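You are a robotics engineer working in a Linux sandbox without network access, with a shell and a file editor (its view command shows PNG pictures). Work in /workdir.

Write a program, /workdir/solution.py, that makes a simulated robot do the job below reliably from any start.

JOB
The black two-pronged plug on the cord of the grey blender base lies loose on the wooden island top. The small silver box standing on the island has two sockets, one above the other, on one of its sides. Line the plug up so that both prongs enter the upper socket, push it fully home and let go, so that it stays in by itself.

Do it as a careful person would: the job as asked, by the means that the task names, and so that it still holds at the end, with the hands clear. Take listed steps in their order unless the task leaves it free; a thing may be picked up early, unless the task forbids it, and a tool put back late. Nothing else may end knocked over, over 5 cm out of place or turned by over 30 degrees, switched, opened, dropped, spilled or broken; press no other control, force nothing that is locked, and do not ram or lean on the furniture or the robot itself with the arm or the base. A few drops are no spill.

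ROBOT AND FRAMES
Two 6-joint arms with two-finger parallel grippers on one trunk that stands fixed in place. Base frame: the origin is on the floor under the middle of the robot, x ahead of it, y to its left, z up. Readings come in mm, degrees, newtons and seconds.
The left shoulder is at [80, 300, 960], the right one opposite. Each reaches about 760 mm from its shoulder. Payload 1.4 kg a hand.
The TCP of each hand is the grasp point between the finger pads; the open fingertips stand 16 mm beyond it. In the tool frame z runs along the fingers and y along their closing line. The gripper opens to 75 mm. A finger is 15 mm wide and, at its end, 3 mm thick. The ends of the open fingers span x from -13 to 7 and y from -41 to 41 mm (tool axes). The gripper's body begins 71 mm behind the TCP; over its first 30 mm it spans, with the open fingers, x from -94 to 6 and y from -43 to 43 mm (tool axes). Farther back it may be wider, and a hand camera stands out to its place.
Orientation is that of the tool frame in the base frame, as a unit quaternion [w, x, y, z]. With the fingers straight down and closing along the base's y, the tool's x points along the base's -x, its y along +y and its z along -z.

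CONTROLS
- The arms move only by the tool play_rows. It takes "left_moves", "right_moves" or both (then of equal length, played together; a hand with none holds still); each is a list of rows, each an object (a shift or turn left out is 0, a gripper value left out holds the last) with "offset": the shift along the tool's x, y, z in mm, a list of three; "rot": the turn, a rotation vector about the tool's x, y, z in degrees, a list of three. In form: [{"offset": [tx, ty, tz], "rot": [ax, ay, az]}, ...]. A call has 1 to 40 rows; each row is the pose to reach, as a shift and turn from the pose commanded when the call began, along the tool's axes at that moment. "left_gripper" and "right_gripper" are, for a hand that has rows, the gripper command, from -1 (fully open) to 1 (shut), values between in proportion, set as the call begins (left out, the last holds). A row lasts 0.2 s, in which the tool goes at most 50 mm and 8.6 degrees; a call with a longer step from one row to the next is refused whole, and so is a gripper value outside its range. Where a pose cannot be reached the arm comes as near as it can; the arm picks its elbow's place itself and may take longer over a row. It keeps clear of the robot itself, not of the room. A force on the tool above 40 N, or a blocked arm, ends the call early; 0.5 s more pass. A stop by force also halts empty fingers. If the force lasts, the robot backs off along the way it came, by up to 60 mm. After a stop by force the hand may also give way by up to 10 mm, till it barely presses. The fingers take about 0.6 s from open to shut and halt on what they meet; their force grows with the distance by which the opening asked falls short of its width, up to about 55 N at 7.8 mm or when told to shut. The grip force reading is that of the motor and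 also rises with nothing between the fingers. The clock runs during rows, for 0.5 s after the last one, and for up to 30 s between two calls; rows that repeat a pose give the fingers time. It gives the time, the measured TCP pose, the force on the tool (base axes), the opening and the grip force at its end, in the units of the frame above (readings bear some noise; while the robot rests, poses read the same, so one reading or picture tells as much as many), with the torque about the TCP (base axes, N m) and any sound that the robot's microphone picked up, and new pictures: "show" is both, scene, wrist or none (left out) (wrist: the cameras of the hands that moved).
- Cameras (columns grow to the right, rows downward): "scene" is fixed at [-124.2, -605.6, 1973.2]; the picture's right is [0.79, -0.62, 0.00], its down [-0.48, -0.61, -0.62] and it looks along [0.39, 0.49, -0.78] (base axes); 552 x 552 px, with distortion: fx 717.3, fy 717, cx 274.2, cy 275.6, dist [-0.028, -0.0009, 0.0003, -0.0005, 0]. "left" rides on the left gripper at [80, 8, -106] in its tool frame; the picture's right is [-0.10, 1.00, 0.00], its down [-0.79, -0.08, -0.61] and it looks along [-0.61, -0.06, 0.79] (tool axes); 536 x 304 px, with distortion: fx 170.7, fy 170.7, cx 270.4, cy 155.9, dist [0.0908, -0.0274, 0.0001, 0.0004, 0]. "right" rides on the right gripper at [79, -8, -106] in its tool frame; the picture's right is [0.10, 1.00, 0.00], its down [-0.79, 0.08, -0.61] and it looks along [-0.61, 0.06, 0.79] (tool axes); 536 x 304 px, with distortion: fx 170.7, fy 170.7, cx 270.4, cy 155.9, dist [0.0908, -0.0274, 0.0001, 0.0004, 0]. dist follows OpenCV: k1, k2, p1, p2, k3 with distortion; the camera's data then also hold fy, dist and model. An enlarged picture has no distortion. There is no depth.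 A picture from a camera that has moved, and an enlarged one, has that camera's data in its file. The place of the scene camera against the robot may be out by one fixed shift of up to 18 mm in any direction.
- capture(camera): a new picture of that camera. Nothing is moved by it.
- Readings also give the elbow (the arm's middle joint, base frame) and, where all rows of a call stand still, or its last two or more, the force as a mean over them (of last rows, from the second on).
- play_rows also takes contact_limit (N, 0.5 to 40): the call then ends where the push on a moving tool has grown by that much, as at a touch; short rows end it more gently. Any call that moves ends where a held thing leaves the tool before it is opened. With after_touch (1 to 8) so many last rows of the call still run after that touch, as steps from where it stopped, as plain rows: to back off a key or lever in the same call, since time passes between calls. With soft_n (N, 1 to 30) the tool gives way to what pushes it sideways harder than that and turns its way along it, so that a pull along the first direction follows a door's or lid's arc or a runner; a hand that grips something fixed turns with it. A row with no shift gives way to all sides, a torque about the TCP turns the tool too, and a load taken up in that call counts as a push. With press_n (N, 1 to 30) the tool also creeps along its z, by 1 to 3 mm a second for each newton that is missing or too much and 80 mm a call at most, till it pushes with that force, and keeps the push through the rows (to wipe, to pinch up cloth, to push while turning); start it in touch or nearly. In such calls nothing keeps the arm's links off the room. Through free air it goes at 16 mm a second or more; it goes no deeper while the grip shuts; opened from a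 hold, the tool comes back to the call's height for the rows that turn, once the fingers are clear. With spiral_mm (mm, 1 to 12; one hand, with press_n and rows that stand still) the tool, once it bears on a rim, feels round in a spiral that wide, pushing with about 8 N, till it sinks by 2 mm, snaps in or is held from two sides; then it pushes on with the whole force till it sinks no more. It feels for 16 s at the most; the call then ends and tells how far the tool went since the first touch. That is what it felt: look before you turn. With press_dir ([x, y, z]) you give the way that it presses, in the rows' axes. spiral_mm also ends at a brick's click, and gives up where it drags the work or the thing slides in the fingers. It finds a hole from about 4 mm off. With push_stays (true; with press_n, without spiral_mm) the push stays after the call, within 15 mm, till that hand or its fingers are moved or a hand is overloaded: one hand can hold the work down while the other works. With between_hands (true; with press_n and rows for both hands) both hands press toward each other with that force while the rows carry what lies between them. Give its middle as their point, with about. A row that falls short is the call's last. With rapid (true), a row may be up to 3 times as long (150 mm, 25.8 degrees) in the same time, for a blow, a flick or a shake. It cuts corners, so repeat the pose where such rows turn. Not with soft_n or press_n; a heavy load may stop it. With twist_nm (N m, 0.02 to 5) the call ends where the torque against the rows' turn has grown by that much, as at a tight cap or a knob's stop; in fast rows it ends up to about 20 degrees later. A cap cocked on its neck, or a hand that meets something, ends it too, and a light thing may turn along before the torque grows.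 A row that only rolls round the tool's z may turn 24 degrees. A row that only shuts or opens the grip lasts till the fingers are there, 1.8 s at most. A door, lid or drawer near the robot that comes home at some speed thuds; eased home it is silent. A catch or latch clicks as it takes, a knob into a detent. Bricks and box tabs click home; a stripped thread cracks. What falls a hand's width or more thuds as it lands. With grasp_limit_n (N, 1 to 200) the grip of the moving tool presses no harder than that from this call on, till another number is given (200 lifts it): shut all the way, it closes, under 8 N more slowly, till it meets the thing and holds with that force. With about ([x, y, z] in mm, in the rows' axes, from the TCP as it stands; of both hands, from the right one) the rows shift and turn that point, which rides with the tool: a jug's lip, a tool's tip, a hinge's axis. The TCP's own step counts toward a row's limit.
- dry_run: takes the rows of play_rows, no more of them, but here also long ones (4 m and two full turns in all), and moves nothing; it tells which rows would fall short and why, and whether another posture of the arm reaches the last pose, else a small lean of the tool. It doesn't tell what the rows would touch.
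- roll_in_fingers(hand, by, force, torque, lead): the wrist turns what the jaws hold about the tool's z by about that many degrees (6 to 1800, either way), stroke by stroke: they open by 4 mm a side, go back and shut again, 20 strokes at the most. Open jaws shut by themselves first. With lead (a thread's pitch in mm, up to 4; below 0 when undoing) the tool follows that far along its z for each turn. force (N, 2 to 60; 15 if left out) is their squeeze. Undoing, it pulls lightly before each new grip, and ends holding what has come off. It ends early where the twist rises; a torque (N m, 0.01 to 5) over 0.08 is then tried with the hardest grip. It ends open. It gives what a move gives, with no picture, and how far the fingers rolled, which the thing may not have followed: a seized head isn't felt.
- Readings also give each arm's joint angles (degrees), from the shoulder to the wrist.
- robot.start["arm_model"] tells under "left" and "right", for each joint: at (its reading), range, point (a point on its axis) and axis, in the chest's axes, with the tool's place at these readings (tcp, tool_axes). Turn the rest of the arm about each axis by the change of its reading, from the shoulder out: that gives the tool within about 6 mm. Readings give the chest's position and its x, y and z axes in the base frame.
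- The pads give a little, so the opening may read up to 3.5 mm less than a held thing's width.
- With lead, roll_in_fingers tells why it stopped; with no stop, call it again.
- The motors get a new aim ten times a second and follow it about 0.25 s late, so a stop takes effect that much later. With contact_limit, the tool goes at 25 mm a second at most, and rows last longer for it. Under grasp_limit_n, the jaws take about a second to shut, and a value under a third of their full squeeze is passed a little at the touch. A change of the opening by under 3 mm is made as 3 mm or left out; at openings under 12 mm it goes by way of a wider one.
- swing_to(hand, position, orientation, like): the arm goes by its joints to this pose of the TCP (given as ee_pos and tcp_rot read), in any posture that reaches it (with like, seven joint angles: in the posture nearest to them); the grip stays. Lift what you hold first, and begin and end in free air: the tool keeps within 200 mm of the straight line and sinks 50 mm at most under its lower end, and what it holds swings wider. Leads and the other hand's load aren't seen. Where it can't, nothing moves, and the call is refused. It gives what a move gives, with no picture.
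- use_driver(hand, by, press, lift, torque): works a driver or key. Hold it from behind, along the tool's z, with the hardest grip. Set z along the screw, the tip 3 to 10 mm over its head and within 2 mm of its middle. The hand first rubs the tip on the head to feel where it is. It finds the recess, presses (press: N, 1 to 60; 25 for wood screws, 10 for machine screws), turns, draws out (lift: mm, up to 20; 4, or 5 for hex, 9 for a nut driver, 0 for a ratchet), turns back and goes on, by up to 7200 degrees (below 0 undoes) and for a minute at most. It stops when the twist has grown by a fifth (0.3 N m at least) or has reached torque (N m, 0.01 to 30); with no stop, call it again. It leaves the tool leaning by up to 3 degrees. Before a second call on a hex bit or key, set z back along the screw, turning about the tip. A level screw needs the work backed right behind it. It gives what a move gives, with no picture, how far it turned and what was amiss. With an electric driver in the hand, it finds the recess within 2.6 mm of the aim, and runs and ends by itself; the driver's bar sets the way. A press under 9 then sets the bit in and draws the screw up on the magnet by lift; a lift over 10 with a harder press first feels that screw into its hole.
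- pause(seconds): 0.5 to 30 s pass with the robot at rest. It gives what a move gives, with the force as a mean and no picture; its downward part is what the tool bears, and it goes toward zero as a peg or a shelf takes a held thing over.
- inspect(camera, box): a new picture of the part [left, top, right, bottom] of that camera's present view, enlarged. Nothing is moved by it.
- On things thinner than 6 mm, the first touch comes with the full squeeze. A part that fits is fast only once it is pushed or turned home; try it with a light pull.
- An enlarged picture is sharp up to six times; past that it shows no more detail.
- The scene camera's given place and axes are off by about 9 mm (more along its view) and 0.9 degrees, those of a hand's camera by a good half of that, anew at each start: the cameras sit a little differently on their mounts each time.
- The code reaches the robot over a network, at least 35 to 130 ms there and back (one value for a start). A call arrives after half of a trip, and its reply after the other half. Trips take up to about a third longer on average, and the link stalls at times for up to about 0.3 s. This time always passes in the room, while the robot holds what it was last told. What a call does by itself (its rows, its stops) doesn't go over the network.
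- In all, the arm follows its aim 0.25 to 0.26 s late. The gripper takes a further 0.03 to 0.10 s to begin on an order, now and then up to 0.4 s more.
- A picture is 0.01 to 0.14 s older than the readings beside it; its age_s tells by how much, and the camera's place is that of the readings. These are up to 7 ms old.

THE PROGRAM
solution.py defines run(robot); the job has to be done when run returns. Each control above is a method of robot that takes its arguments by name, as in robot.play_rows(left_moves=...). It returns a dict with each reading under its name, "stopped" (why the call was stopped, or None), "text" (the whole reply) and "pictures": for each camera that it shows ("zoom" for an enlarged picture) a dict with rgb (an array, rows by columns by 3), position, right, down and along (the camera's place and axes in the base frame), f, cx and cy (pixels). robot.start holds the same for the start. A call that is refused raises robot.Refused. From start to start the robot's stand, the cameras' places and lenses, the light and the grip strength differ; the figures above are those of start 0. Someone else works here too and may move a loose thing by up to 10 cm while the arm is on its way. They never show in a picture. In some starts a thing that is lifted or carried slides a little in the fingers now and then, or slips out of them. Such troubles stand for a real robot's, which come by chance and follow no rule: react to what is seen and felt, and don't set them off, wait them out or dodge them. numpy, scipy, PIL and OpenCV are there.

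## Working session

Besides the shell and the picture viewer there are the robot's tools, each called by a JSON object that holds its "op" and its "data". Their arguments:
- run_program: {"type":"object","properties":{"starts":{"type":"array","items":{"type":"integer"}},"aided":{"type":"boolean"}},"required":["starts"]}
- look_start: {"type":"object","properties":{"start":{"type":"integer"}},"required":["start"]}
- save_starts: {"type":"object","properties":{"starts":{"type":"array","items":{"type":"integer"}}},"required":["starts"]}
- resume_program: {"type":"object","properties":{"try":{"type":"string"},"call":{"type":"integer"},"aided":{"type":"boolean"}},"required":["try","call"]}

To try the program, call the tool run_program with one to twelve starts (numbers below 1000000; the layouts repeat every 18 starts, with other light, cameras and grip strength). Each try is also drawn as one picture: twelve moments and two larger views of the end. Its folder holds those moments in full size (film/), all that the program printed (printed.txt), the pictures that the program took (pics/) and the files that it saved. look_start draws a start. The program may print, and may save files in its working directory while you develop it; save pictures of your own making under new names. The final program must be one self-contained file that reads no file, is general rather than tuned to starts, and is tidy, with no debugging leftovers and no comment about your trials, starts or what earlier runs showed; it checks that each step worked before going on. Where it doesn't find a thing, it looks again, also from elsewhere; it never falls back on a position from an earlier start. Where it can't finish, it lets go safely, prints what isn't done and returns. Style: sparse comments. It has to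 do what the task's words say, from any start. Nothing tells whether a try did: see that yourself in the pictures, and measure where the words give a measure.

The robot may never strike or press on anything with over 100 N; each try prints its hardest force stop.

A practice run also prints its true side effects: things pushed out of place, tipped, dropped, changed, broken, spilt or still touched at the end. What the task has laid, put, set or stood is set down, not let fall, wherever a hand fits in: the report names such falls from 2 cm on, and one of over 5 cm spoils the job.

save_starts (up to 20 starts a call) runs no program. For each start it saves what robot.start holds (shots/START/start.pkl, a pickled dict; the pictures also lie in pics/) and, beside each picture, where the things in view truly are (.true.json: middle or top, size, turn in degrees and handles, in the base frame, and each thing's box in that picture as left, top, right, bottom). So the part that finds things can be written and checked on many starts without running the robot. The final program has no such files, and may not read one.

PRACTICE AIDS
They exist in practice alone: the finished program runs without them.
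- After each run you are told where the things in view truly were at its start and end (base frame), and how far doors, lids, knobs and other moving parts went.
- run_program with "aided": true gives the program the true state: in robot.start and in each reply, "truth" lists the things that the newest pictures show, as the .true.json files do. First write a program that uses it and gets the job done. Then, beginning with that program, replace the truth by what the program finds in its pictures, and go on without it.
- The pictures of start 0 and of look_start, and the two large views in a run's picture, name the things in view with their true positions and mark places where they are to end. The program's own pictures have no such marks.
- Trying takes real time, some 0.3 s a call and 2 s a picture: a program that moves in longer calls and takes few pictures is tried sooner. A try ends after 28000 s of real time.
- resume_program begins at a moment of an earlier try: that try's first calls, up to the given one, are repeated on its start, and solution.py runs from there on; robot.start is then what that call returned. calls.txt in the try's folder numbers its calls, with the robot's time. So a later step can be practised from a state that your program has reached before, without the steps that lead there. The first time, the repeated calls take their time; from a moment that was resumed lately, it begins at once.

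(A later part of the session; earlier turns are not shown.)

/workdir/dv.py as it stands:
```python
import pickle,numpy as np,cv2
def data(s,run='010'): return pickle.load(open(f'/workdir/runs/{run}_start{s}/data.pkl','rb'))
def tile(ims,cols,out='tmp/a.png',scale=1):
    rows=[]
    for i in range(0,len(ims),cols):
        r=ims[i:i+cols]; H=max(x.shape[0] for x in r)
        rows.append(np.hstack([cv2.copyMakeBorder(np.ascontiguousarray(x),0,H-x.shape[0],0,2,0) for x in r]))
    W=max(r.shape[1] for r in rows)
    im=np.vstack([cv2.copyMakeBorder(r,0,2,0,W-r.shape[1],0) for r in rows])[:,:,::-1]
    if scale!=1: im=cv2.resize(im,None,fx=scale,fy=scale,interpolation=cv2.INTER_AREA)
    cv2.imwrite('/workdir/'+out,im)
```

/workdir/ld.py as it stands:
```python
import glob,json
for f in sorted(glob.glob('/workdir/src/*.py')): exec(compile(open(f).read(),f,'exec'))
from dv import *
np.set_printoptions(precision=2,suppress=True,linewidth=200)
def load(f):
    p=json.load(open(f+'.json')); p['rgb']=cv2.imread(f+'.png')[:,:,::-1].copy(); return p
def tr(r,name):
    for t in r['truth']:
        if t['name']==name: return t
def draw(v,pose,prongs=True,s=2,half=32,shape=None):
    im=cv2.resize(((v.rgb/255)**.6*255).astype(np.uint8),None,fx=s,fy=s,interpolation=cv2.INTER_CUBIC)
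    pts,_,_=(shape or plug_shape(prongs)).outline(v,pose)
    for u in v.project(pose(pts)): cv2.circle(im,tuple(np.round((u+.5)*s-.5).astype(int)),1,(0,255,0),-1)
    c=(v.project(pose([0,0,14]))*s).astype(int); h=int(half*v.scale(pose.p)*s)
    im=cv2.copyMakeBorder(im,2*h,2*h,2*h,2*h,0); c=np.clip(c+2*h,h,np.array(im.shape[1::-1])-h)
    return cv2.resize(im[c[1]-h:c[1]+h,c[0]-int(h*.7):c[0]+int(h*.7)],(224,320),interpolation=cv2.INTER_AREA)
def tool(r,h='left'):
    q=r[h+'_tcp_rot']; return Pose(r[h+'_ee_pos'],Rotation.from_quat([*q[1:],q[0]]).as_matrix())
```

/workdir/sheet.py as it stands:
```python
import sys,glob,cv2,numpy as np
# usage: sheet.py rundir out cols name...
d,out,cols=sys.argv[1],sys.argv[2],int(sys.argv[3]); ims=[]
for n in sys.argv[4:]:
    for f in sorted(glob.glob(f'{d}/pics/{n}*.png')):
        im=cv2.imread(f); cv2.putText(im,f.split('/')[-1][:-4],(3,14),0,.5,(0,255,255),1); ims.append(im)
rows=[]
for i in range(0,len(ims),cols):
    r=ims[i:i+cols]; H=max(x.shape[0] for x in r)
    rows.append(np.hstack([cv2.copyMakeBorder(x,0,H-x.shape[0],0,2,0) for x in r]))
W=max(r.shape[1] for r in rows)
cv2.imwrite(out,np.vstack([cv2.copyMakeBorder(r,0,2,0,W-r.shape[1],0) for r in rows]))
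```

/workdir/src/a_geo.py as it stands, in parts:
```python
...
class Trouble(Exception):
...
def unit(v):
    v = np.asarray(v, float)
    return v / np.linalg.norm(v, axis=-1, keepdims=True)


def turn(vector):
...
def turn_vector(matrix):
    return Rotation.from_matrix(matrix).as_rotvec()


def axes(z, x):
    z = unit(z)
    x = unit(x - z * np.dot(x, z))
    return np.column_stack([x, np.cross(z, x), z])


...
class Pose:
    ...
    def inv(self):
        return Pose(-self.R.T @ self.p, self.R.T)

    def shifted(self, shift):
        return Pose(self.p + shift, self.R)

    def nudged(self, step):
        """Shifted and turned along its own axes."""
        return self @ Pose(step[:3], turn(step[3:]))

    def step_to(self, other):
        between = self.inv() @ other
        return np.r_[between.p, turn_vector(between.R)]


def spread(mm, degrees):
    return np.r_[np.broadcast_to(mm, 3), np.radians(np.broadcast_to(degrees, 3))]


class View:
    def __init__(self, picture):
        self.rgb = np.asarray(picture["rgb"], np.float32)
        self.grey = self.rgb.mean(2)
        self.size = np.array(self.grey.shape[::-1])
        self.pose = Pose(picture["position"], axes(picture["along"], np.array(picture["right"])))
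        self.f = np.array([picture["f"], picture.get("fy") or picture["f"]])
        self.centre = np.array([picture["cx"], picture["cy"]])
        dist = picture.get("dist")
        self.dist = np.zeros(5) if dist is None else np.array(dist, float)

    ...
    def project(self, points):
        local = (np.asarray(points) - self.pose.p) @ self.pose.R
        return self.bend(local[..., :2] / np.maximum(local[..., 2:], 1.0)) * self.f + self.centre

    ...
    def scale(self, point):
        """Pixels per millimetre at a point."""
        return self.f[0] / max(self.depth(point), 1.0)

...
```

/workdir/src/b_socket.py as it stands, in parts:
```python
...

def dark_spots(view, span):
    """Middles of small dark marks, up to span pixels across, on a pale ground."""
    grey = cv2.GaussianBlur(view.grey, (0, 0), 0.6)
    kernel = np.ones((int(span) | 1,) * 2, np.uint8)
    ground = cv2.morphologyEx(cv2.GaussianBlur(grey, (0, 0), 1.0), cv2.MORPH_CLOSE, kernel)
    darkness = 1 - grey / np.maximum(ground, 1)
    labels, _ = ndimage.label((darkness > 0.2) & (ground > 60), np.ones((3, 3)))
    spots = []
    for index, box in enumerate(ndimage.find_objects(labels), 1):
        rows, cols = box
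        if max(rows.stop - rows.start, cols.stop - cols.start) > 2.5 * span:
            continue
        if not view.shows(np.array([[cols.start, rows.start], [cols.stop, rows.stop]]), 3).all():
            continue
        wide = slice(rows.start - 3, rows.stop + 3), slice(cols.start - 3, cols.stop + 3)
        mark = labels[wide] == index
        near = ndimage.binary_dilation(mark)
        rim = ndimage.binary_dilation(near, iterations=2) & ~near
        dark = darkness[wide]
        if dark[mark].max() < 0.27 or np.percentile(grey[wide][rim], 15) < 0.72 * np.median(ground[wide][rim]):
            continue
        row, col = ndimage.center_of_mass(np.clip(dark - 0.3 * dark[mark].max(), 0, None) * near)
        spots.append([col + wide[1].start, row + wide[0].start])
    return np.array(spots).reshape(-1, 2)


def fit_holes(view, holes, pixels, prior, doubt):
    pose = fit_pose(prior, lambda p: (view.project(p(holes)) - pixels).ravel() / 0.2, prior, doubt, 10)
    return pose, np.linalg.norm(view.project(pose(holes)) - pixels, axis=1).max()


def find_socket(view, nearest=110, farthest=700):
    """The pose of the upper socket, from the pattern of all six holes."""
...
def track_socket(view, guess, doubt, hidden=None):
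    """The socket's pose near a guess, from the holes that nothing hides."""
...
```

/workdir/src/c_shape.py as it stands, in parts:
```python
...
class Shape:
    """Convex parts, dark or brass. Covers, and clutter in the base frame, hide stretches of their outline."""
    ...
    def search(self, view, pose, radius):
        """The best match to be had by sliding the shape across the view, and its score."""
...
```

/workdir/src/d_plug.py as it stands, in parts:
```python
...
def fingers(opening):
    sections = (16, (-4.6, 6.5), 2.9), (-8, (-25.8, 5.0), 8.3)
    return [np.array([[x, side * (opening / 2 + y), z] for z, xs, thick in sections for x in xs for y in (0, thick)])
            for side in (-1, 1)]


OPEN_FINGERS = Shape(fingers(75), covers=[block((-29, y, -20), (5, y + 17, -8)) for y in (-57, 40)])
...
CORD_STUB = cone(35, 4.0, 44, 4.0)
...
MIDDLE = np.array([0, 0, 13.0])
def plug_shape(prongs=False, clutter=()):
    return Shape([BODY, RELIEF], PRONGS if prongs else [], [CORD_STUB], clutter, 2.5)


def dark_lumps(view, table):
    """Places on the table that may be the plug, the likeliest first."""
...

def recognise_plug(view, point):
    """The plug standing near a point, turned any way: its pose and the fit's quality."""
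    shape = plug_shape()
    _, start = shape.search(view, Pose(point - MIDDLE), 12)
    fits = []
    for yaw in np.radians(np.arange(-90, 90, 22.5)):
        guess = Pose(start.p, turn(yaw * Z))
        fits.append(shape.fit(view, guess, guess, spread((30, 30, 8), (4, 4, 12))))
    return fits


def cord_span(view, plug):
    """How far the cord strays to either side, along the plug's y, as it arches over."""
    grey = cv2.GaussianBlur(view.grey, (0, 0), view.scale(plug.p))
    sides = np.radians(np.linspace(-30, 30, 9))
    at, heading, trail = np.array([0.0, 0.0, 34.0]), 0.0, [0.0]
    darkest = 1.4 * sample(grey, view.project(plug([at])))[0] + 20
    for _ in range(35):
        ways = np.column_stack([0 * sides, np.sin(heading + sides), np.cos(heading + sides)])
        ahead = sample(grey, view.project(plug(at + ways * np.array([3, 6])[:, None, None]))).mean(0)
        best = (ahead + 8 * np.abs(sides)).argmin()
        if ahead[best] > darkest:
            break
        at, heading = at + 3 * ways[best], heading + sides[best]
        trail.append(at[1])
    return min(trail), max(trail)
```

View /workdir/tmp/a.png

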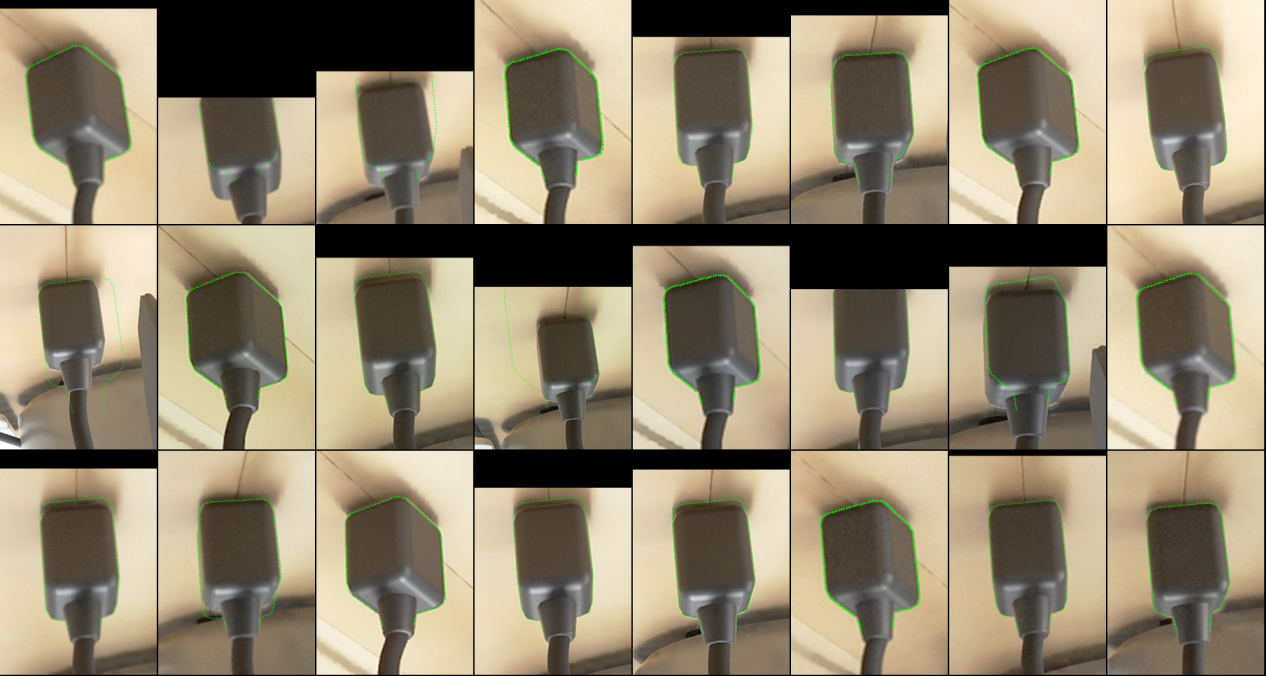

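```bash
cd /workdir; python3 - <<'E'
s=open('/workdir/src/a_geo.py').read()
s=s.replace('''    def __init__(self, picture):
''','''    def __init__(self, picture, pose=None):
''').replace('''self.pose = Pose(picture["position"]''','''self.pose = pose or Pose(picture["position"]''')
open('/workdir/src/a_geo.py','w').write(s)
s=open('/workdir/src/d_plug.py').read()
i=s.index('def recognise_plug'); j=s.index('def cord_span')
s=s[:i]+'''def recognise_plug(view, point):
    """The plug standing near a point, turned any way: its pose and the fit's quality."""
    shape = plug_shape()
    _, start = shape.search(view, Pose(point - MIDDLE), 12)
    guesses = [Pose(start.p, turn(yaw * Z)) for yaw in np.radians(np.arange(-90, 90, 15))]
    fits = [shape.fit(view, guess, guess, spread((30, 30, 15), (3, 3, 12))) for guess in guesses]
    return max(fits, key=lambda fit: fit[1])


'''+s[j:]
s=s.replace("[CORD_STUB], clutter, 2.5)","[CORD_STUB], clutter, -np.inf if prongs else 2.5)")
open('/workdir/src/d_plug.py','w').write(s)
s=open('/workdir/src/b_socket.py').read()
s=s.replace('''def fit_holes(''','''def pale_specks(view):
    """Pixels where small dark marks crowd on a white ground, the likeliest first."""
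    white = view.rgb.min(2)
    ground = cv2.morphologyEx(white, cv2.MORPH_CLOSE, np.ones((5, 5), np.uint8))
    lines = np.max([cv2.morphologyEx(ground - white, cv2.MORPH_OPEN, kernel) for kernel in LINES], 0)
    plain = cv2.erode(ground, np.ones((9, 9), np.uint8)) > 0.7 * cv2.dilate(ground, np.ones((9, 9), np.uint8))
    score = cv2.GaussianBlur(np.clip(ground - white - lines - 8, 0, 40) * plain * (ground > 90), (0, 0), 6)
    rows, cols = np.nonzero((score == ndimage.maximum_filter(score, 45)) & (score > 0))
    return np.column_stack([cols, rows])[np.argsort(-score[rows, cols])]


def fit_holes(''',1).replace('''

def dark_spots''','''LINES = [np.eye(9, dtype=np.uint8), np.eye(9, dtype=np.uint8)[::-1], np.ones((1, 9), np.uint8), np.ones((9, 1), np.uint8)]


def dark_spots''',1)
open('/workdir/src/b_socket.py','w').write(s)
E
cat > src/e_arm.py <<'E'
# ---------------------------------------------------------------- the left arm and its camera

DEAD_ZONE = np.radians([0.16, 0.5, 0.4, 0.25, 0.1, 0.1])
STIFFNESS = np.array([220.0, 220.0, 220.0, 55.0, 55.0, 55.0]) * 1000  # N mm per radian
FULL_OPENING = 75.0


class Arm:
    """Moves are planned joint by joint, so that the command can lead each joint by its friction."""

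    def __init__(self, robot):
        self.robot = robot
        model = robot.start["arm_model"]["left"]
        chest = Pose(robot.start["chest position"], np.transpose(robot.start["chest axes"]))
        self.used = np.linalg.norm(model["axis"], axis=1) > 0.5
        self.zero = np.radians(model["at"])[self.used]
        self.limits = np.radians(model["range"])[self.used].T + np.radians([[1.5], [-1.5]])
        self.pivots = chest(model["point"])[self.used]
        self.hinges = unit(np.array(model["axis"])[self.used] @ chest.R.T)
        self.home = chest @ Pose(model["tcp"], axes(model["tool_axes"][2], np.array(model["tool_axes"][0])))
        self.lead = np.zeros(6)
        self.read(robot.start)
        self.lens = View(robot.start["pictures"]["left"])
        self.mount = self.tool.inv() @ self.lens.pose

    def read(self, reply):
        w, x, y, z = reply["left_tcp_rot"]
        self.tool = Pose(reply["left_ee_pos"], Rotation.from_quat([x, y, z, w]).as_matrix())
        self.joints = self.solve(self.tool, np.radians(reply["left_joint angles"])[self.used], False)[0]
        self.opening = reply["left_opening"]
        self.force = np.array(reply["left_contact_force"])
        self.text = reply.get("text") or ""

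    def forward(self, joints):
        """The tool's pose and Jacobian."""
        chain, pivots, hinges = Pose(), [], []
        for pivot, hinge, angle in zip(self.pivots, self.hinges, joints - self.zero):
            pivots.append(chain(pivot))
            hinges.append(chain.R @ hinge)
            R = turn(hinge * angle)
            chain = chain @ Pose(pivot - R @ pivot, R)
        tool = chain @ self.home
        return tool, np.vstack([np.cross(hinges, tool.p - pivots).T, np.transpose(hinges)])

    def solve(self, target, joints, limited=True):
        weight = np.repeat([1.0, 200.0], 3)
        for _ in range(40):
            tool, jac = self.forward(joints)
            miss = weight * np.r_[target.p - tool.p, turn_vector(target.R @ tool.R.T)]
            if np.linalg.norm(miss) < 0.02:
                break
            jac = jac * weight[:, None]
            step = np.linalg.solve(jac.T @ jac + 25 * np.eye(6), jac.T @ miss)
            joints = joints + step * min(1, 0.3 / np.abs(step).max())
            if limited:
                joints = np.clip(joints, *self.limits)
        return joints, np.linalg.norm(miss) < 1.0

    def plan(self, target, stride=25.0, joints=None):
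        """Joint angles along the straight way to a pose, or None where it leaves the arm's reach."""
        joints = self.joints if joints is None else joints
        start = self.forward(joints)[0]
        step = start.step_to(target)
        count = int(min(38, 1 + max(np.linalg.norm(step[:3]) / stride, np.degrees(np.linalg.norm(step[3:])) / 5)))
        path = []
        for i in range(1, count + 1):
            joints, reached = self.solve(start.nudged(step * i / count), joints)
            if not reached:
                return None
            path.append(joints)
        return path

    def play(self, commands, **options):
        start = self.forward(self.joints + self.lead)[0]
        steps = [start.step_to(self.forward(joints)[0]) for joints in commands]
        rows = [{"offset": step[:3].tolist(), "rot": np.degrees(step[3:]).tolist()} for step in steps]
        reply = self.robot.play_rows(left_moves=rows + rows[-1:], **options)
        self.read(reply)
        self.lead = np.zeros(6) if reply["stopped"] else commands[-1] - self.joints
        return reply["stopped"]

    def move(self, target, stride=25.0, **options):
        path = self.plan(target, stride)
        if path is None:
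            raise Trouble("the arm cannot reach there")
        commands, lead, sense = [], np.clip(self.lead, -DEAD_ZONE, DEAD_ZONE), np.zeros(6)
        before = mark = self.joints
        for joints in path:
            moving = np.abs(joints - mark) > np.radians(0.04)
            sense = np.where(moving, np.sign(joints - mark), sense)
            lead, mark = np.where(moving, sense * DEAD_ZONE, lead), np.where(moving, joints, mark)
            commands.append(joints + lead)
        stopped = self.play(commands, **options)
        if stopped:
            raise Trouble(f"a move was stopped ({stopped})")
        followed = (sense != 0) & (np.abs(self.joints - before) > np.radians(0.1))
        self.lead = np.where(followed, sense * DEAD_ZONE, np.clip(self.lead, -DEAD_ZONE, DEAD_ZONE))

    def press(self, force, point, joints):
        """Lead the joints, from the given angles, so that the hand bears on a point with this force."""
        tool, jac = self.forward(joints)
        torque = jac.T @ np.r_[force, np.cross(point - tool.p, force)]
        start = self.joints + self.lead
        goal = joints + torque / STIFFNESS + DEAD_ZONE * np.tanh(torque / 500)
        return self.play([start + (goal - start) * i / 3 for i in (1, 2, 3)])

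    def grip(self, opening):
        lead = self.lead
        stopped = self.play([self.joints + lead], left_gripper=1 - 2 * opening / FULL_OPENING)
        self.lead = self.lead if stopped else lead

    def camera(self):
        self.lens.pose = self.tool @ self.mount
        return self.lens

    def picture(self):
        return View(self.robot.capture(camera="left")["pictures"]["left"], self.camera().pose)

    def enlarge(self, pixel, width):
        size = self.lens.size
        half = np.clip(width, 90, size[0] - 2) / 2 * size / size[0]
        middle = np.clip(pixel, half, size - half)
        box = [int(edge) for edge in (*(middle - half), *(middle + half))]
        return View(self.robot.inspect(camera="left", box=box)["pictures"]["zoom"], self.camera().pose)

    def look_at(self, points, margin):
        lens = self.camera()
        pixels = lens.project(points)
        span = np.ptp(pixels, axis=0) + 2 * margin * lens.scale(np.mean(points, 0))
        return self.enlarge((pixels.min(0) + pixels.max(0)) / 2, (span / lens.size).max() * lens.size[0])

    def calibrate(self):
        """Place the camera against the open fingers, where its own picture shows them."""
        view = self.look_at(self.tool(np.concatenate(fingers(FULL_OPENING))), 18)
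        _, seen = OPEN_FINGERS.search(view, self.tool, 18)
        seen, quality = OPEN_FINGERS.fit(view, seen, self.tool, spread(6, 0.3))
        if quality > 0.5:
            self.mount = seen.inv() @ view.pose
        return quality > 0.5


E
cat > t9.py <<'E'
from ld import *
for s in range(12):
    D=data(s); out=[]
    for k in 'bc':
        v=View(D[k]['pictures']['left']); P=pale_specks(v); u=v.project(find_socket(View(D['b_s']))([0,-21,0]))
        d=np.linalg.norm(P-u,axis=1); out.append((int(d.argmin()),len(P),round(d.min())))
    v=View(D['a_f']); T=tool(D['a']); _,p=OPEN_FINGERS.search(v,T,18); p,q=OPEN_FINGERS.fit(v,p,T,spread(6,.3))
    print(s,out,round(q,2),T.step_to(p)*[1,1,1,57.3,57.3,57.3])
class R: pass
def grip(b,az=0):
    r=np.radians(b); return turn(Z*np.radians(az))@axes([np.cos(r),0,-np.sin(r)],np.array([-np.sin(r),0,-np.cos(r)]))
for s,dx in((0,0),(2,50),(1,100)):
    R.start=pickle.load(open(f'shots/{s}/start.pkl','rb')); A=Arm(R)
    def mg(q): return 'X' if q is None else (np.degrees(q[-1]).round().astype(int).tolist(),round(np.degrees(np.minimum(np.array(q)-A.limits[0],A.limits[1]-q).min())))
    q0=A.plan(A.tool.shifted([0,0,90]))[-1]
    for p,b,az in(((380,150,1040),62,0),((400,150,1050),62,8),((400,60,1080),70,-30),((380,260,1080),65,-35),((400,200,1100),75,15)):
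        print(dx,p,mg(A.plan(Pose(p,grip(b,az)),joints=q0)))
    q1=A.plan(Pose((380,150,1040),grip(62)),joints=q0)[-1]
    for b in(44,48,52,56,60):
        G=Pose([-5,0,20],grip(b)); pl=Pose([500+dx,78,900])
        g=A.plan(pl@G,joints=q1); l=A.plan((pl@G).shifted([0,0,75]),joints=g[-1]); S=Pose([490+dx,-72.5,989],turn(-X*np.pi/2))
        i=A.plan((S@G).shifted([0,70,0]),joints=l[-1]); j=i and A.plan((S@G).shifted([-10,-25,0]),joints=i[-1])
        print(dx,b,mg(g),mg(l),mg(i),mg(j))
E
python3 t9.py
```

```text
0 [(0, 20, 16), (0, 15, 18)] 0.82 [-4.1   1.7   4.85 -0.04 -0.15 -0.13]
1 [(0, 33, 15), (1, 25, 20)] 0.82 [-4.73  2.42  5.15 -0.62  0.03 -0.2 ]
2 [(0, 27, 16), (0, 25, 16)] 0.86 [-2.98 -0.8   2.79 -0.14 -0.21  0.4 ]
3 [(0, 17, 16), (0, 17, 23)] 0.81 [-0.21  1.9  -2.35 -0.67 -0.22  0.27]
4 [(0, 34, 15), (0, 21, 20)] 0.74 [-0.81  0.42  2.45 -0.42  0.03 -0.22]
5 [(0, 22, 16), (0, 17, 17)] 0.84 [-3.55  1.87 -1.23 -0.1  -0.26 -0.05]
6 [(0, 20, 16), (2, 21, 23)] 0.79 [ 5.52  0.04 -1.73 -0.48 -0.21 -0.03]
7 [(0, 23, 17), (0, 19, 17)] 0.83 [-3.81 -3.63 -0.11 -0.27 -0.09 -0.34]
8 [(0, 26, 16), (0, 22, 17)] 0.82 [-2.49  4.51 10.   -0.03 -0.56  0.18]
9 [(0, 23, 17), (1, 20, 25)] 0.8 [ 2.89 -0.6  -6.86 -0.51 -0.07 -0.28]
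10 [(2, 30, 15), (1, 26, 19)] 0.46 [ 5.67  6.74  2.35 -0.13 -0.1  -0.25]
11 [(0, 24, 16), (0, 24, 18)] 0.8 [ 2.06 -6.31  1.52 -0.41 -0.27  0.15]
0 (380, 150, 1040) ([28, 4, 88, 63, 103, 25], 13)
0 (400, 150, 1050) ([27, 10, 79, 68, 106, 32], 13)
0 (400, 60, 1080) X
0 (380, 260, 1080) ([4, 3, 79, 76, 78, -28], 10)
0 (400, 200, 1100) X
0 44 ([33, 23, 99, 17, 113, 24], 30) ([33, 20, 86, 33, 113, 24], 54) ([22, 27, 131, -68, 68, 90], 18) ([35, 33, 121, -64, 81, 90], 19)
0 48 ([32, 25, 94, 23, 111, 25], 29) ([32, 23, 80, 40, 111, 25], 47) ([21, 29, 129, -67, 63, 90], 19) ([34, 34, 119, -63, 76, 90], 20)
0 52 ([31, 27, 89, 30, 109, 25], 28) ([31, 26, 74, 46, 109, 25], 40) ([19, 30, 127, -66, 57, 90], 20) ([32, 34, 118, -62, 70, 90], 21)
0 56 ([30, 30, 83, 37, 106, 26], 28) ([30, 30, 67, 53, 106, 26], 33) ([18, 31, 124, -65, 52, 90], 21) ([31, 36, 116, -61, 65, 90], 22)
0 60 ([30, 33, 77, 43, 104, 26], 27) ([30, 34, 59, 61, 104, 26], 26) ([17, 33, 121, -64, 47, 90], 23) ([30, 37, 113, -60, 60, 90], 23)
50 (380, 150, 1040) ([28, 4, 88, 63, 103, 25], 10)
50 (400, 150, 1050) ([27, 10, 79, 68, 106, 32], 10)
50 (400, 60, 1080) X
50 (380, 260, 1080) ([4, 3, 79, 76, 78, -28], 8)
50 (400, 200, 1100) X
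50 44 ([29, 32, 86, 20, 111, 21], 29) ([29, 30, 72, 36, 111, 21], 50) ([19, 34, 118, -62, 65, 90], 24) ([31, 39, 109, -58, 77, 90], 25)
50 48 ([29, 34, 80, 27, 109, 22], 28) ([29, 34, 64, 44, 109, 22], 43) ([18, 35, 116, -61, 60, 90], 25) ([30, 40, 107, -57, 72, 90], 26)
50 52 ([28, 37, 73, 35, 107, 23], 28) ([28, 38, 55, 52, 107, 23], 34) ([17, 37, 113, -60, 55, 90], 26) ([29, 41, 105, -56, 67, 90], 26)
50 56 ([27, 41, 66, 42, 105, 23], 27) ([27, 44, 44, 61, 105, 23], 25) ([16, 38, 111, -59, 50, 90], 26) ([28, 42, 103, -55, 62, 90], 26)
50 60 ([27, 45, 58, 50, 103, 24], 27) ([27, 53, 25, 74, 103, 24], 12) ([15, 40, 108, -57, 45, 90], 20) ([27, 44, 100, -54, 57, 90], 26)
100 (380, 150, 1040) ([28, 4, 88, 63, 103, 25], 9)
100 (400, 150, 1050) ([27, 10, 79, 68, 106, 32], 9)
100 (400, 60, 1080) X
100 (380, 260, 1080) ([4, 3, 79, 76, 78, -28], 7)
100 (400, 200, 1100) X
100 44 ([26, 42, 69, 26, 109, 19], 28) ([26, 43, 51, 43, 109, 19], 43) ([17, 42, 104, -56, 63, 90], 27) ([28, 46, 95, -51, 74, 90], 27)
100 48 ([26, 46, 61, 34, 107, 20], 27) ([26, 49, 38, 54, 107, 20], 33) ([16, 43, 102, -54, 58, 90], 26) ([27, 47, 93, -50, 69, 90], 27)Traceback (most recent call last):
  File "/workdir/t9.py", line 22, in <module>
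    i=A.plan((S@G).shifted([0,70,0]),joints=l[-1]); j=i and A.plan((S@G).shifted([-10,-25,0]),joints=i[-1])
                                            ~^^^^
TypeError: 'NoneType' object is not subscriptable
```

```bash
cd /workdir; cat > src/f_job.py <<'E'
# ---------------------------------------------------------------- the job

def leaning(pitch, azimuth=0.0):
    """Fingers ahead and down by pitch degrees, closing sideways."""
    return turn(np.radians(azimuth) * Z) @ turn(np.radians(90 + pitch) * Y)


LOOKOUTS = [Pose((390, 190, 1050), leaning(58)), Pose((420, 40, 1070), leaning(52, 10)),
            Pose((380, 280, 1080), leaning(58, -30)), Pose((400, 100, 1100), leaning(50, -15))]
PITCHES = 50, 46, 42, 54, 38
FINGERTIP = np.array([0, 0, 16.0])
PINCH = np.array([4.0, 0, 7.5])
APPROACH = np.array([[-80, 0, 55], [-35, 0, 14], [-10, 0, 4], [0, 0, 0]])
LIFT = 35.0
STANDOFF = 70.0
AIMS = (0, 0), (2.5, 0), (-2.5, 0), (0, 2), (0, -2)


class Job:
    def __init__(self, robot):
        self.arm = Arm(robot)
        self.calibrated = False
        self.socket = None
        self.held = None
        self.spin = Pose()

    def spot_socket(self):
        for pixel in pale_specks(self.arm.picture())[:5]:
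            socket = find_socket(self.arm.enlarge(pixel, 180))
            if socket:
                return socket

    def spot_plug(self):
        view = self.arm.picture()
        for point in dark_lumps(view, self.socket.p[2] - SOCKET_HEIGHT)[:4]:
            plug, quality = recognise_plug(self.arm.look_at([point], 30), point)
            if quality > 0.62:
                return plug, cord_span(view, plug)

    def survey(self, spot, name):
        for lookout in LOOKOUTS:
            if self.arm.plan(lookout):
                self.arm.move(lookout)
                self.calibrated = self.calibrated or self.arm.calibrate()
                found = spot()
                if found:
                    return found
        raise Trouble(f"the {name} was not found")

    def seat(self, gap, aim=(0, 0)):
        return self.socket @ Pose([*aim, gap]) @ self.spin

    def choose_grasp(self, plug):
        """The hand's pose in the plug's frame, such that the arm can also carry it to the socket."""
        for pitch in PITCHES:
            grasp = Pose(PINCH - leaning(pitch) @ FINGERTIP, leaning(pitch))
            for self.spin in (Pose(R=turn(np.pi * Z)), Pose()):
                path = [self.arm.joints]
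                for pose in plug, plug.shifted(LIFT * Z), self.seat(STANDOFF), self.seat(-25):
                    path = path and self.arm.plan(pose @ grasp, 60, path[-1])
                if path:
                    return grasp
        raise Trouble("the plug stands out of reach")

    def clutter(self):
        return [self.arm.tool(finger) for finger in fingers(self.arm.opening)]

    def follow_plug(self, plug):
        view = self.arm.look_at(plug(BODY), 16)
        shape = plug_shape(clutter=self.clutter())
        seen, quality = shape.fit(view, shape.search(view, plug, 16)[1], plug, spread(8, 2))
        if quality < 0.4:
            raise Trouble("the plug is not where it was seen")
        return seen

    def pick(self, plug, cord):
        """The open fingers straddle the plug and the arch of its cord, and draw both to their middle."""
        arm = self.arm
        grasp = self.choose_grasp(plug)
        aside = np.clip(sum(cord) / 2, -22, 22) * Y
        for standoff in APPROACH:
            arm.move(plug @ grasp.shifted(aside + standoff), 15)
            plug = self.follow_plug(plug)
        for _ in range(2):
            miss = plug.inv()(arm.tool.p) - grasp.p - aside
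            if (np.abs(miss) < (3, 4, 2)).all():
                break
            arm.move(plug @ grasp.shifted(aside))
            plug = self.follow_plug(plug)
        for opening in 60, 45, 30, 0, 0:
            arm.grip(opening)
        middle = arm.tool.inv()(plug(MIDDLE)) * [1, 0, 1]
        R = axes(arm.tool.R.T @ plug.z * [1, 0, 1], grasp.R.T @ X)
        self.held = Pose(middle - R @ MIDDLE, R)
        self.check_opening()
        arm.move(arm.tool.shifted(LIFT * Z), 10)
        self.see_held()

    def check_opening(self):
        if not 16.5 < self.arm.opening < 21.5:
            raise Trouble("the plug is not squarely between the fingers")

    def see_held(self):
        self.check_opening()
        guess = self.arm.tool @ self.held
        view = self.arm.look_at(guess(np.concatenate([*PRONGS, RELIEF])), 6)
        shape = plug_shape(True, self.clutter())
        seen, quality = shape.fit(view, shape.search(view, guess, 8)[1], guess, spread((5, 0.5, 5), (1, 5, 1)))
        if quality < 0.4:
            raise Trouble("the plug cannot be made out in the hand")
        self.held = self.arm.tool.inv() @ seen

    def see_socket(self, margin):
        view = self.arm.look_at(self.socket(HOLES), margin)
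        socket = find_socket(view, 90, 300) or track_socket(view, self.socket, spread(margin / 3, 2))
        if not socket:
            raise Trouble("the socket is not where it was seen")
        self.socket = socket

    def offer(self, gap, aim=(0, 0), stride=10):
        self.arm.move(self.seat(gap, aim) @ self.held.inv(), stride)

    def miss(self, aim):
        return self.socket.inv()(self.arm.tool(self.held.p)) - [*aim, 0]

    def line_up(self, aim):
        for gap, margin in (30, 12), (18, 8):
            self.offer(gap, aim)
            self.see_held()
            self.see_socket(margin)
        for gap in 14, 11, 9, 7, 5.5, 4:
            self.offer(gap, aim)
        for _ in range(4):
            if np.abs(self.miss(aim)[:2]).max() < 1.2:
                break
            self.offer(4, aim)

    def push(self, aim):
        arm = self.arm
        self.offer(1.5, aim)
        home = arm.plan(self.seat(0, aim) @ self.held.inv())[-1]
        snapped = False
        for newtons in range(5, 45, 4):
            arm.press(-newtons * self.socket.z, self.socket.p, home)
            snapped = "snap" in arm.text
            if snapped or np.linalg.norm(arm.force) > 34:
                break
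        arm.press(np.zeros(3), self.socket.p, arm.joints)
        return snapped

    def let_go(self):
        arm = self.arm
        arm.grip(35)
        arm.grip(60)
        self.held = None
        back = unit(-arm.tool.z + 0.4 * arm.tool.x)
        arm.move(arm.tool.shifted(60 * back), 10)

    def run(self):
        arm = self.arm
        arm.move(arm.tool.shifted(90 * Z))
        self.socket = self.survey(self.spot_socket, "socket")
        self.pick(*self.survey(self.spot_plug, "plug"))
        self.offer(STANDOFF, stride=15)
        self.see_held()
        self.see_socket(30)
        for aim in AIMS:
            self.line_up(aim)
            if self.push(aim):
                break
        self.let_go()


def run(robot):
    try:
        Job(robot).run()
    except Trouble as trouble:
        print("Not done:", trouble)
E
cat > dev.py <<'E'


# ---- development logging
import pickle, traceback
LOG=[]
class Spy:
    def __init__(s,r): s._r=r; s.start=r.start; s.Refused=r.Refused; s.last=r.start; LOG.append(('start',{},r.start))
    def __getattr__(s,n):
        def f(**kw):
            out=getattr(s._r,n)(**kw); LOG.append((n,kw,out))
            if n=='play_rows': s.last=out
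            return out
        return f
def _tr(r):
    for t in r.get('truth') or []:
        if t['name']=='blender plug': return t['centre']+[t['yaw'],t['tilt']]
def _p(p): return np.round(np.r_[p.p,np.degrees(turn_vector(p.R))],1).tolist()
def _wrap(cls,name,after):
    if not hasattr(cls,name): return
    f=getattr(cls,name)
    def g(self,*a,**k):
        try: out=f(self,*a,**k)
        except Trouble as t:
            LOG.append(('note',name,'TROUBLE %s'%t)); raise
        LOG.append(('note',name,after(self,a,out))); return out
    setattr(cls,name,g)
_play=Arm.play
def _play2(self,commands,**o):
    q,l=self.joints,self.lead; out=_play(self,commands,**o); LOG.append(('joints',dict(q0=q,lead=l,cmd=commands[-1],q1=self.joints),None)); return out
Arm.play=_play2
_fit=Shape.fit
def _fit2(self,view,*a,**k):
    out=_fit(self,view,*a,**k); LOG.append(('fit',dict(pose=(out[0].p,out[0].R),cam=(view.pose.p,view.pose.R),shape=self.__dict__),out[1])); return out
Shape.fit=_fit2
def _q(): return round([l for l in LOG if l[0]=='fit'][-1][2],2)
def _heard(a): return [l for l in a.text.split('\n') if not l.startswith(('t:','left_','right_','chest','left joints','right joints'))]
_wrap(Arm,'calibrate',lambda s,a,o:(o,_q(),_p(s.mount)))
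_wrap(Arm,'move',lambda s,a,o:(_p(s.tool)[:3],'err',np.round(s.tool.p-a[0].p,1).tolist(),'F',s.force.tolist(),*_heard(s)))
_wrap(Arm,'press',lambda s,a,o:(round(np.linalg.norm(a[0])),_p(s.tool),'F',s.force.tolist(),o,*_heard(s)))
_wrap(Arm,'grip',lambda s,a,o:(a[0],s.opening,o,*_heard(s)))
_wrap(Job,'spot_socket',lambda s,a,o:o and _p(o))
_wrap(Job,'spot_plug',lambda s,a,o:o and (_p(o[0]),np.round(o[1]).tolist()))
_wrap(Job,'follow_plug',lambda s,a,o:(_p(o),_q()))
_wrap(Job,'see_held',lambda s,a,o:('tip',np.round(s.held.inv()(FINGERTIP),1).tolist(),_p(s.held),_q(),_tr(LOG[[i for i,l in enumerate(LOG) if l[0]=='inspect'][-1]][2])))
_wrap(Job,'see_socket',lambda s,a,o:(np.round(s.socket.p,1).tolist(),np.round(np.degrees(turn_vector(s.socket.R@axes(Y,-X).T)),1).tolist(),'centre',np.round(s.socket.inv()(s.arm.tool(s.held([0,0,18]))),1).tolist()))
_wrap(Job,'offer',lambda s,a,o:(a[0],np.round(s.miss((0,0)),1).tolist()))
_wrap(Job,'push',lambda s,a,o:o)
_run=run
def run(robot):
    try: _run(Spy(robot))
    except Exception: traceback.print_exc()
    pickle.dump(LOG,open('log.pkl','wb'))
    with open('notes.txt','w') as f:
        for l in LOG:
            if l[0]=='note': print(l[1],*(l[2] if isinstance(l[2],tuple) else [l[2]]),file=f)
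E
cat > mk.sh <<'E'
cat src/*.py "$@" > solution.py; python3 -m py_compile solution.py
E
sh mk.sh dev.py
```

```text
(no output)
```

{"op": "run_program", "data": {"starts": [0], "aided": true}}

```text
start 0: the program ran to its end; ended at 23 s after 27 calls; force stops 0; side effects: blender plug is still touched; blender cord is still touched; picture: runs/011_start0/film.png
truly, at the start (base frame, mm): blender plug middle [500.0, 100.0, 918.0], turned -179.0 degrees; island outlet upper socket middle [490.0, -76.0, 998.0], turned -180.0 degrees; wind-up timer middle [529.0, 372.0, 942.0], turned 20.0 degrees; timer dial middle [539.0, 345.0, 944.0], turned to 0.0 degrees (shut 0.0, open 300.0); thing middle [490.0, -130.0, 965.0], turned -180.0 degrees; blender cord middle [557.0, 57.0, 949.0]; blender speed dial middle [680.0, 243.0, 985.0], turned to 0.0 degrees (shut 0.0, open 120.0); blender middle [680.0, 150.0, 975.0], turned -180.0 degrees; blender drive middle [680.0, 150.0, 1046.0], turned to -0.0 degrees (shut 0.0, open 180.0); boiled potato middle [748.0, 334.0, 926.0]; mashing bowl middle [750.0, 330.0, 936.0], turned 180.0 degrees
truly, at the end (base frame, mm): blender plug middle [506.0, 82.0, 922.0], turned 86.0 degrees; island outlet upper socket middle [490.0, -76.0, 998.0], turned -180.0 degrees; blender cord middle [569.0, 67.0, 958.0]; blender middle [680.0, 150.0, 975.0], turned -180.0 degrees; thing middle [490.0, -130.0, 965.0], turned -180.0 degrees; blender drive middle [680.0, 150.0, 1046.0], turned to -0.0 degrees (shut 0.0, open 180.0); blender speed dial middle [680.0, 243.0, 985.0], turned to 0.0 degrees (shut 0.0, open 120.0); kitchen scale middle [720.0, -50.0, 909.0], turned 0.0 degrees; timer dial middle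 [539.0, 345.0, 944.0], turned to 0.0 degrees (shut 0.0, open 300.0); wind-up timer middle [529.0, 372.0, 942.0], turned 20.0 degrees; kitchen scale tare button middle [775.0, -136.0, 919.0], slid to -0.0 (shut 0.0, open 2.0); mashing bowl middle [750.0, 330.0, 936.0], turned 180.0 degrees; boiled potato middle [748.0, 334.0, 926.0]; steel mixing bowl middle [900.0, -100.0, 938.0], turned 180.0 degrees
truly, parts that move: timer dial turns from 0 (shut) to 300 (open) degrees: 0 at the start, 0 to 0 on the way, 0 at the end; blender speed dial turns from 0 (shut) to 120 (open) degrees: 0 at the start, 0 to 0 on the way, 0 at the end; blender drive turns from 0 (shut) to 180 (open) degrees: -0 at the start, -0 to -0 on the way, -0 at the end; kitchen scale tare button slides from 0 (shut) to 2 (open) mm: -0 at the start, -0 to -0 on the way, -0 at the end
Not done: the plug is not squarely between the fingers
```

```bash
cd /workdir; cat runs/011_start0/notes.txt; ls runs/011_start0/pics | grep png | tr '\n' ' '; python3 sheet.py runs/011_start0 tmp/a.png 3 '*zoom'
```

```text
move [303.7, 301.5, 974.2] err [-1.1, -0.2, -0.9] F [-0.7, 1.2, -1.3]
move [390.2, 189.6, 1051.0] err [0.2, -0.4, 1.0] F [-2.8, 2.2, -3.4]
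calibrate True 0.78 [82.8, 7.6, -110.5, -28.2, -31.3, 92.1]
spot_socket [491.1, -70.6, 993.6, -2.9, -130.5, -121.1]
move [389.9, 191.3, 1050.2] err [-0.1, 1.3, 0.2] F [2.8, -2.1, 2.2]
spot_plug None
move [419.9, 37.9, 1070.9] err [-0.1, -2.1, 0.9] F [-4.7, 5.7, -5.2]
spot_plug [498.8, 102.2, 874.5, -3.2, 3.2, 0.7] [-65.0, 2.0]
move [417.8, 85.4, 952.3] err [0.6, 1.9, -2.8] F [3.7, -3.0, 1.0]
follow_plug [506.7, 103.9, 883.1, -3.7, 3.5, 0.9] 0.77
move [467.0, 83.6, 923.3] err [-0.9, 0.0, 2.7] F [-7.2, 3.9, -0.7]
follow_plug [511.8, 104.7, 882.4, -3.5, 10.3, -2.7] 0.49
move [496.2, 82.0, 913.3] err [-3.0, -3.0, 3.3] F [-7.4, 2.2, -0.1]
follow_plug [505.5, 104.4, 889.9, -5.0, 11.7, -2.1] 0.64
move [502.2, 82.2, 915.7] err [-0.6, -2.2, 3.3] F [-7.2, 2.3, 1.0]
follow_plug [505.5, 104.5, 892.6, -5.2, 11.6, -1.9] 0.68
grip 60 58.5 None
grip 45 46.6 None
grip 30 40.6 None
grip 0 34.9 None
grip 0 34.9 None
000_left.png 000_right.png 000_scene.png 003_zoom.png 004_left.png 005_zoom.png 008_left.png 009_zoom.png 010_zoom.png 011_zoom.png 012_zoom.png 014_left.png 015_zoom.png 018_zoom.png 020_zoom.png 022_zoom.png 024_zoom.png 
```

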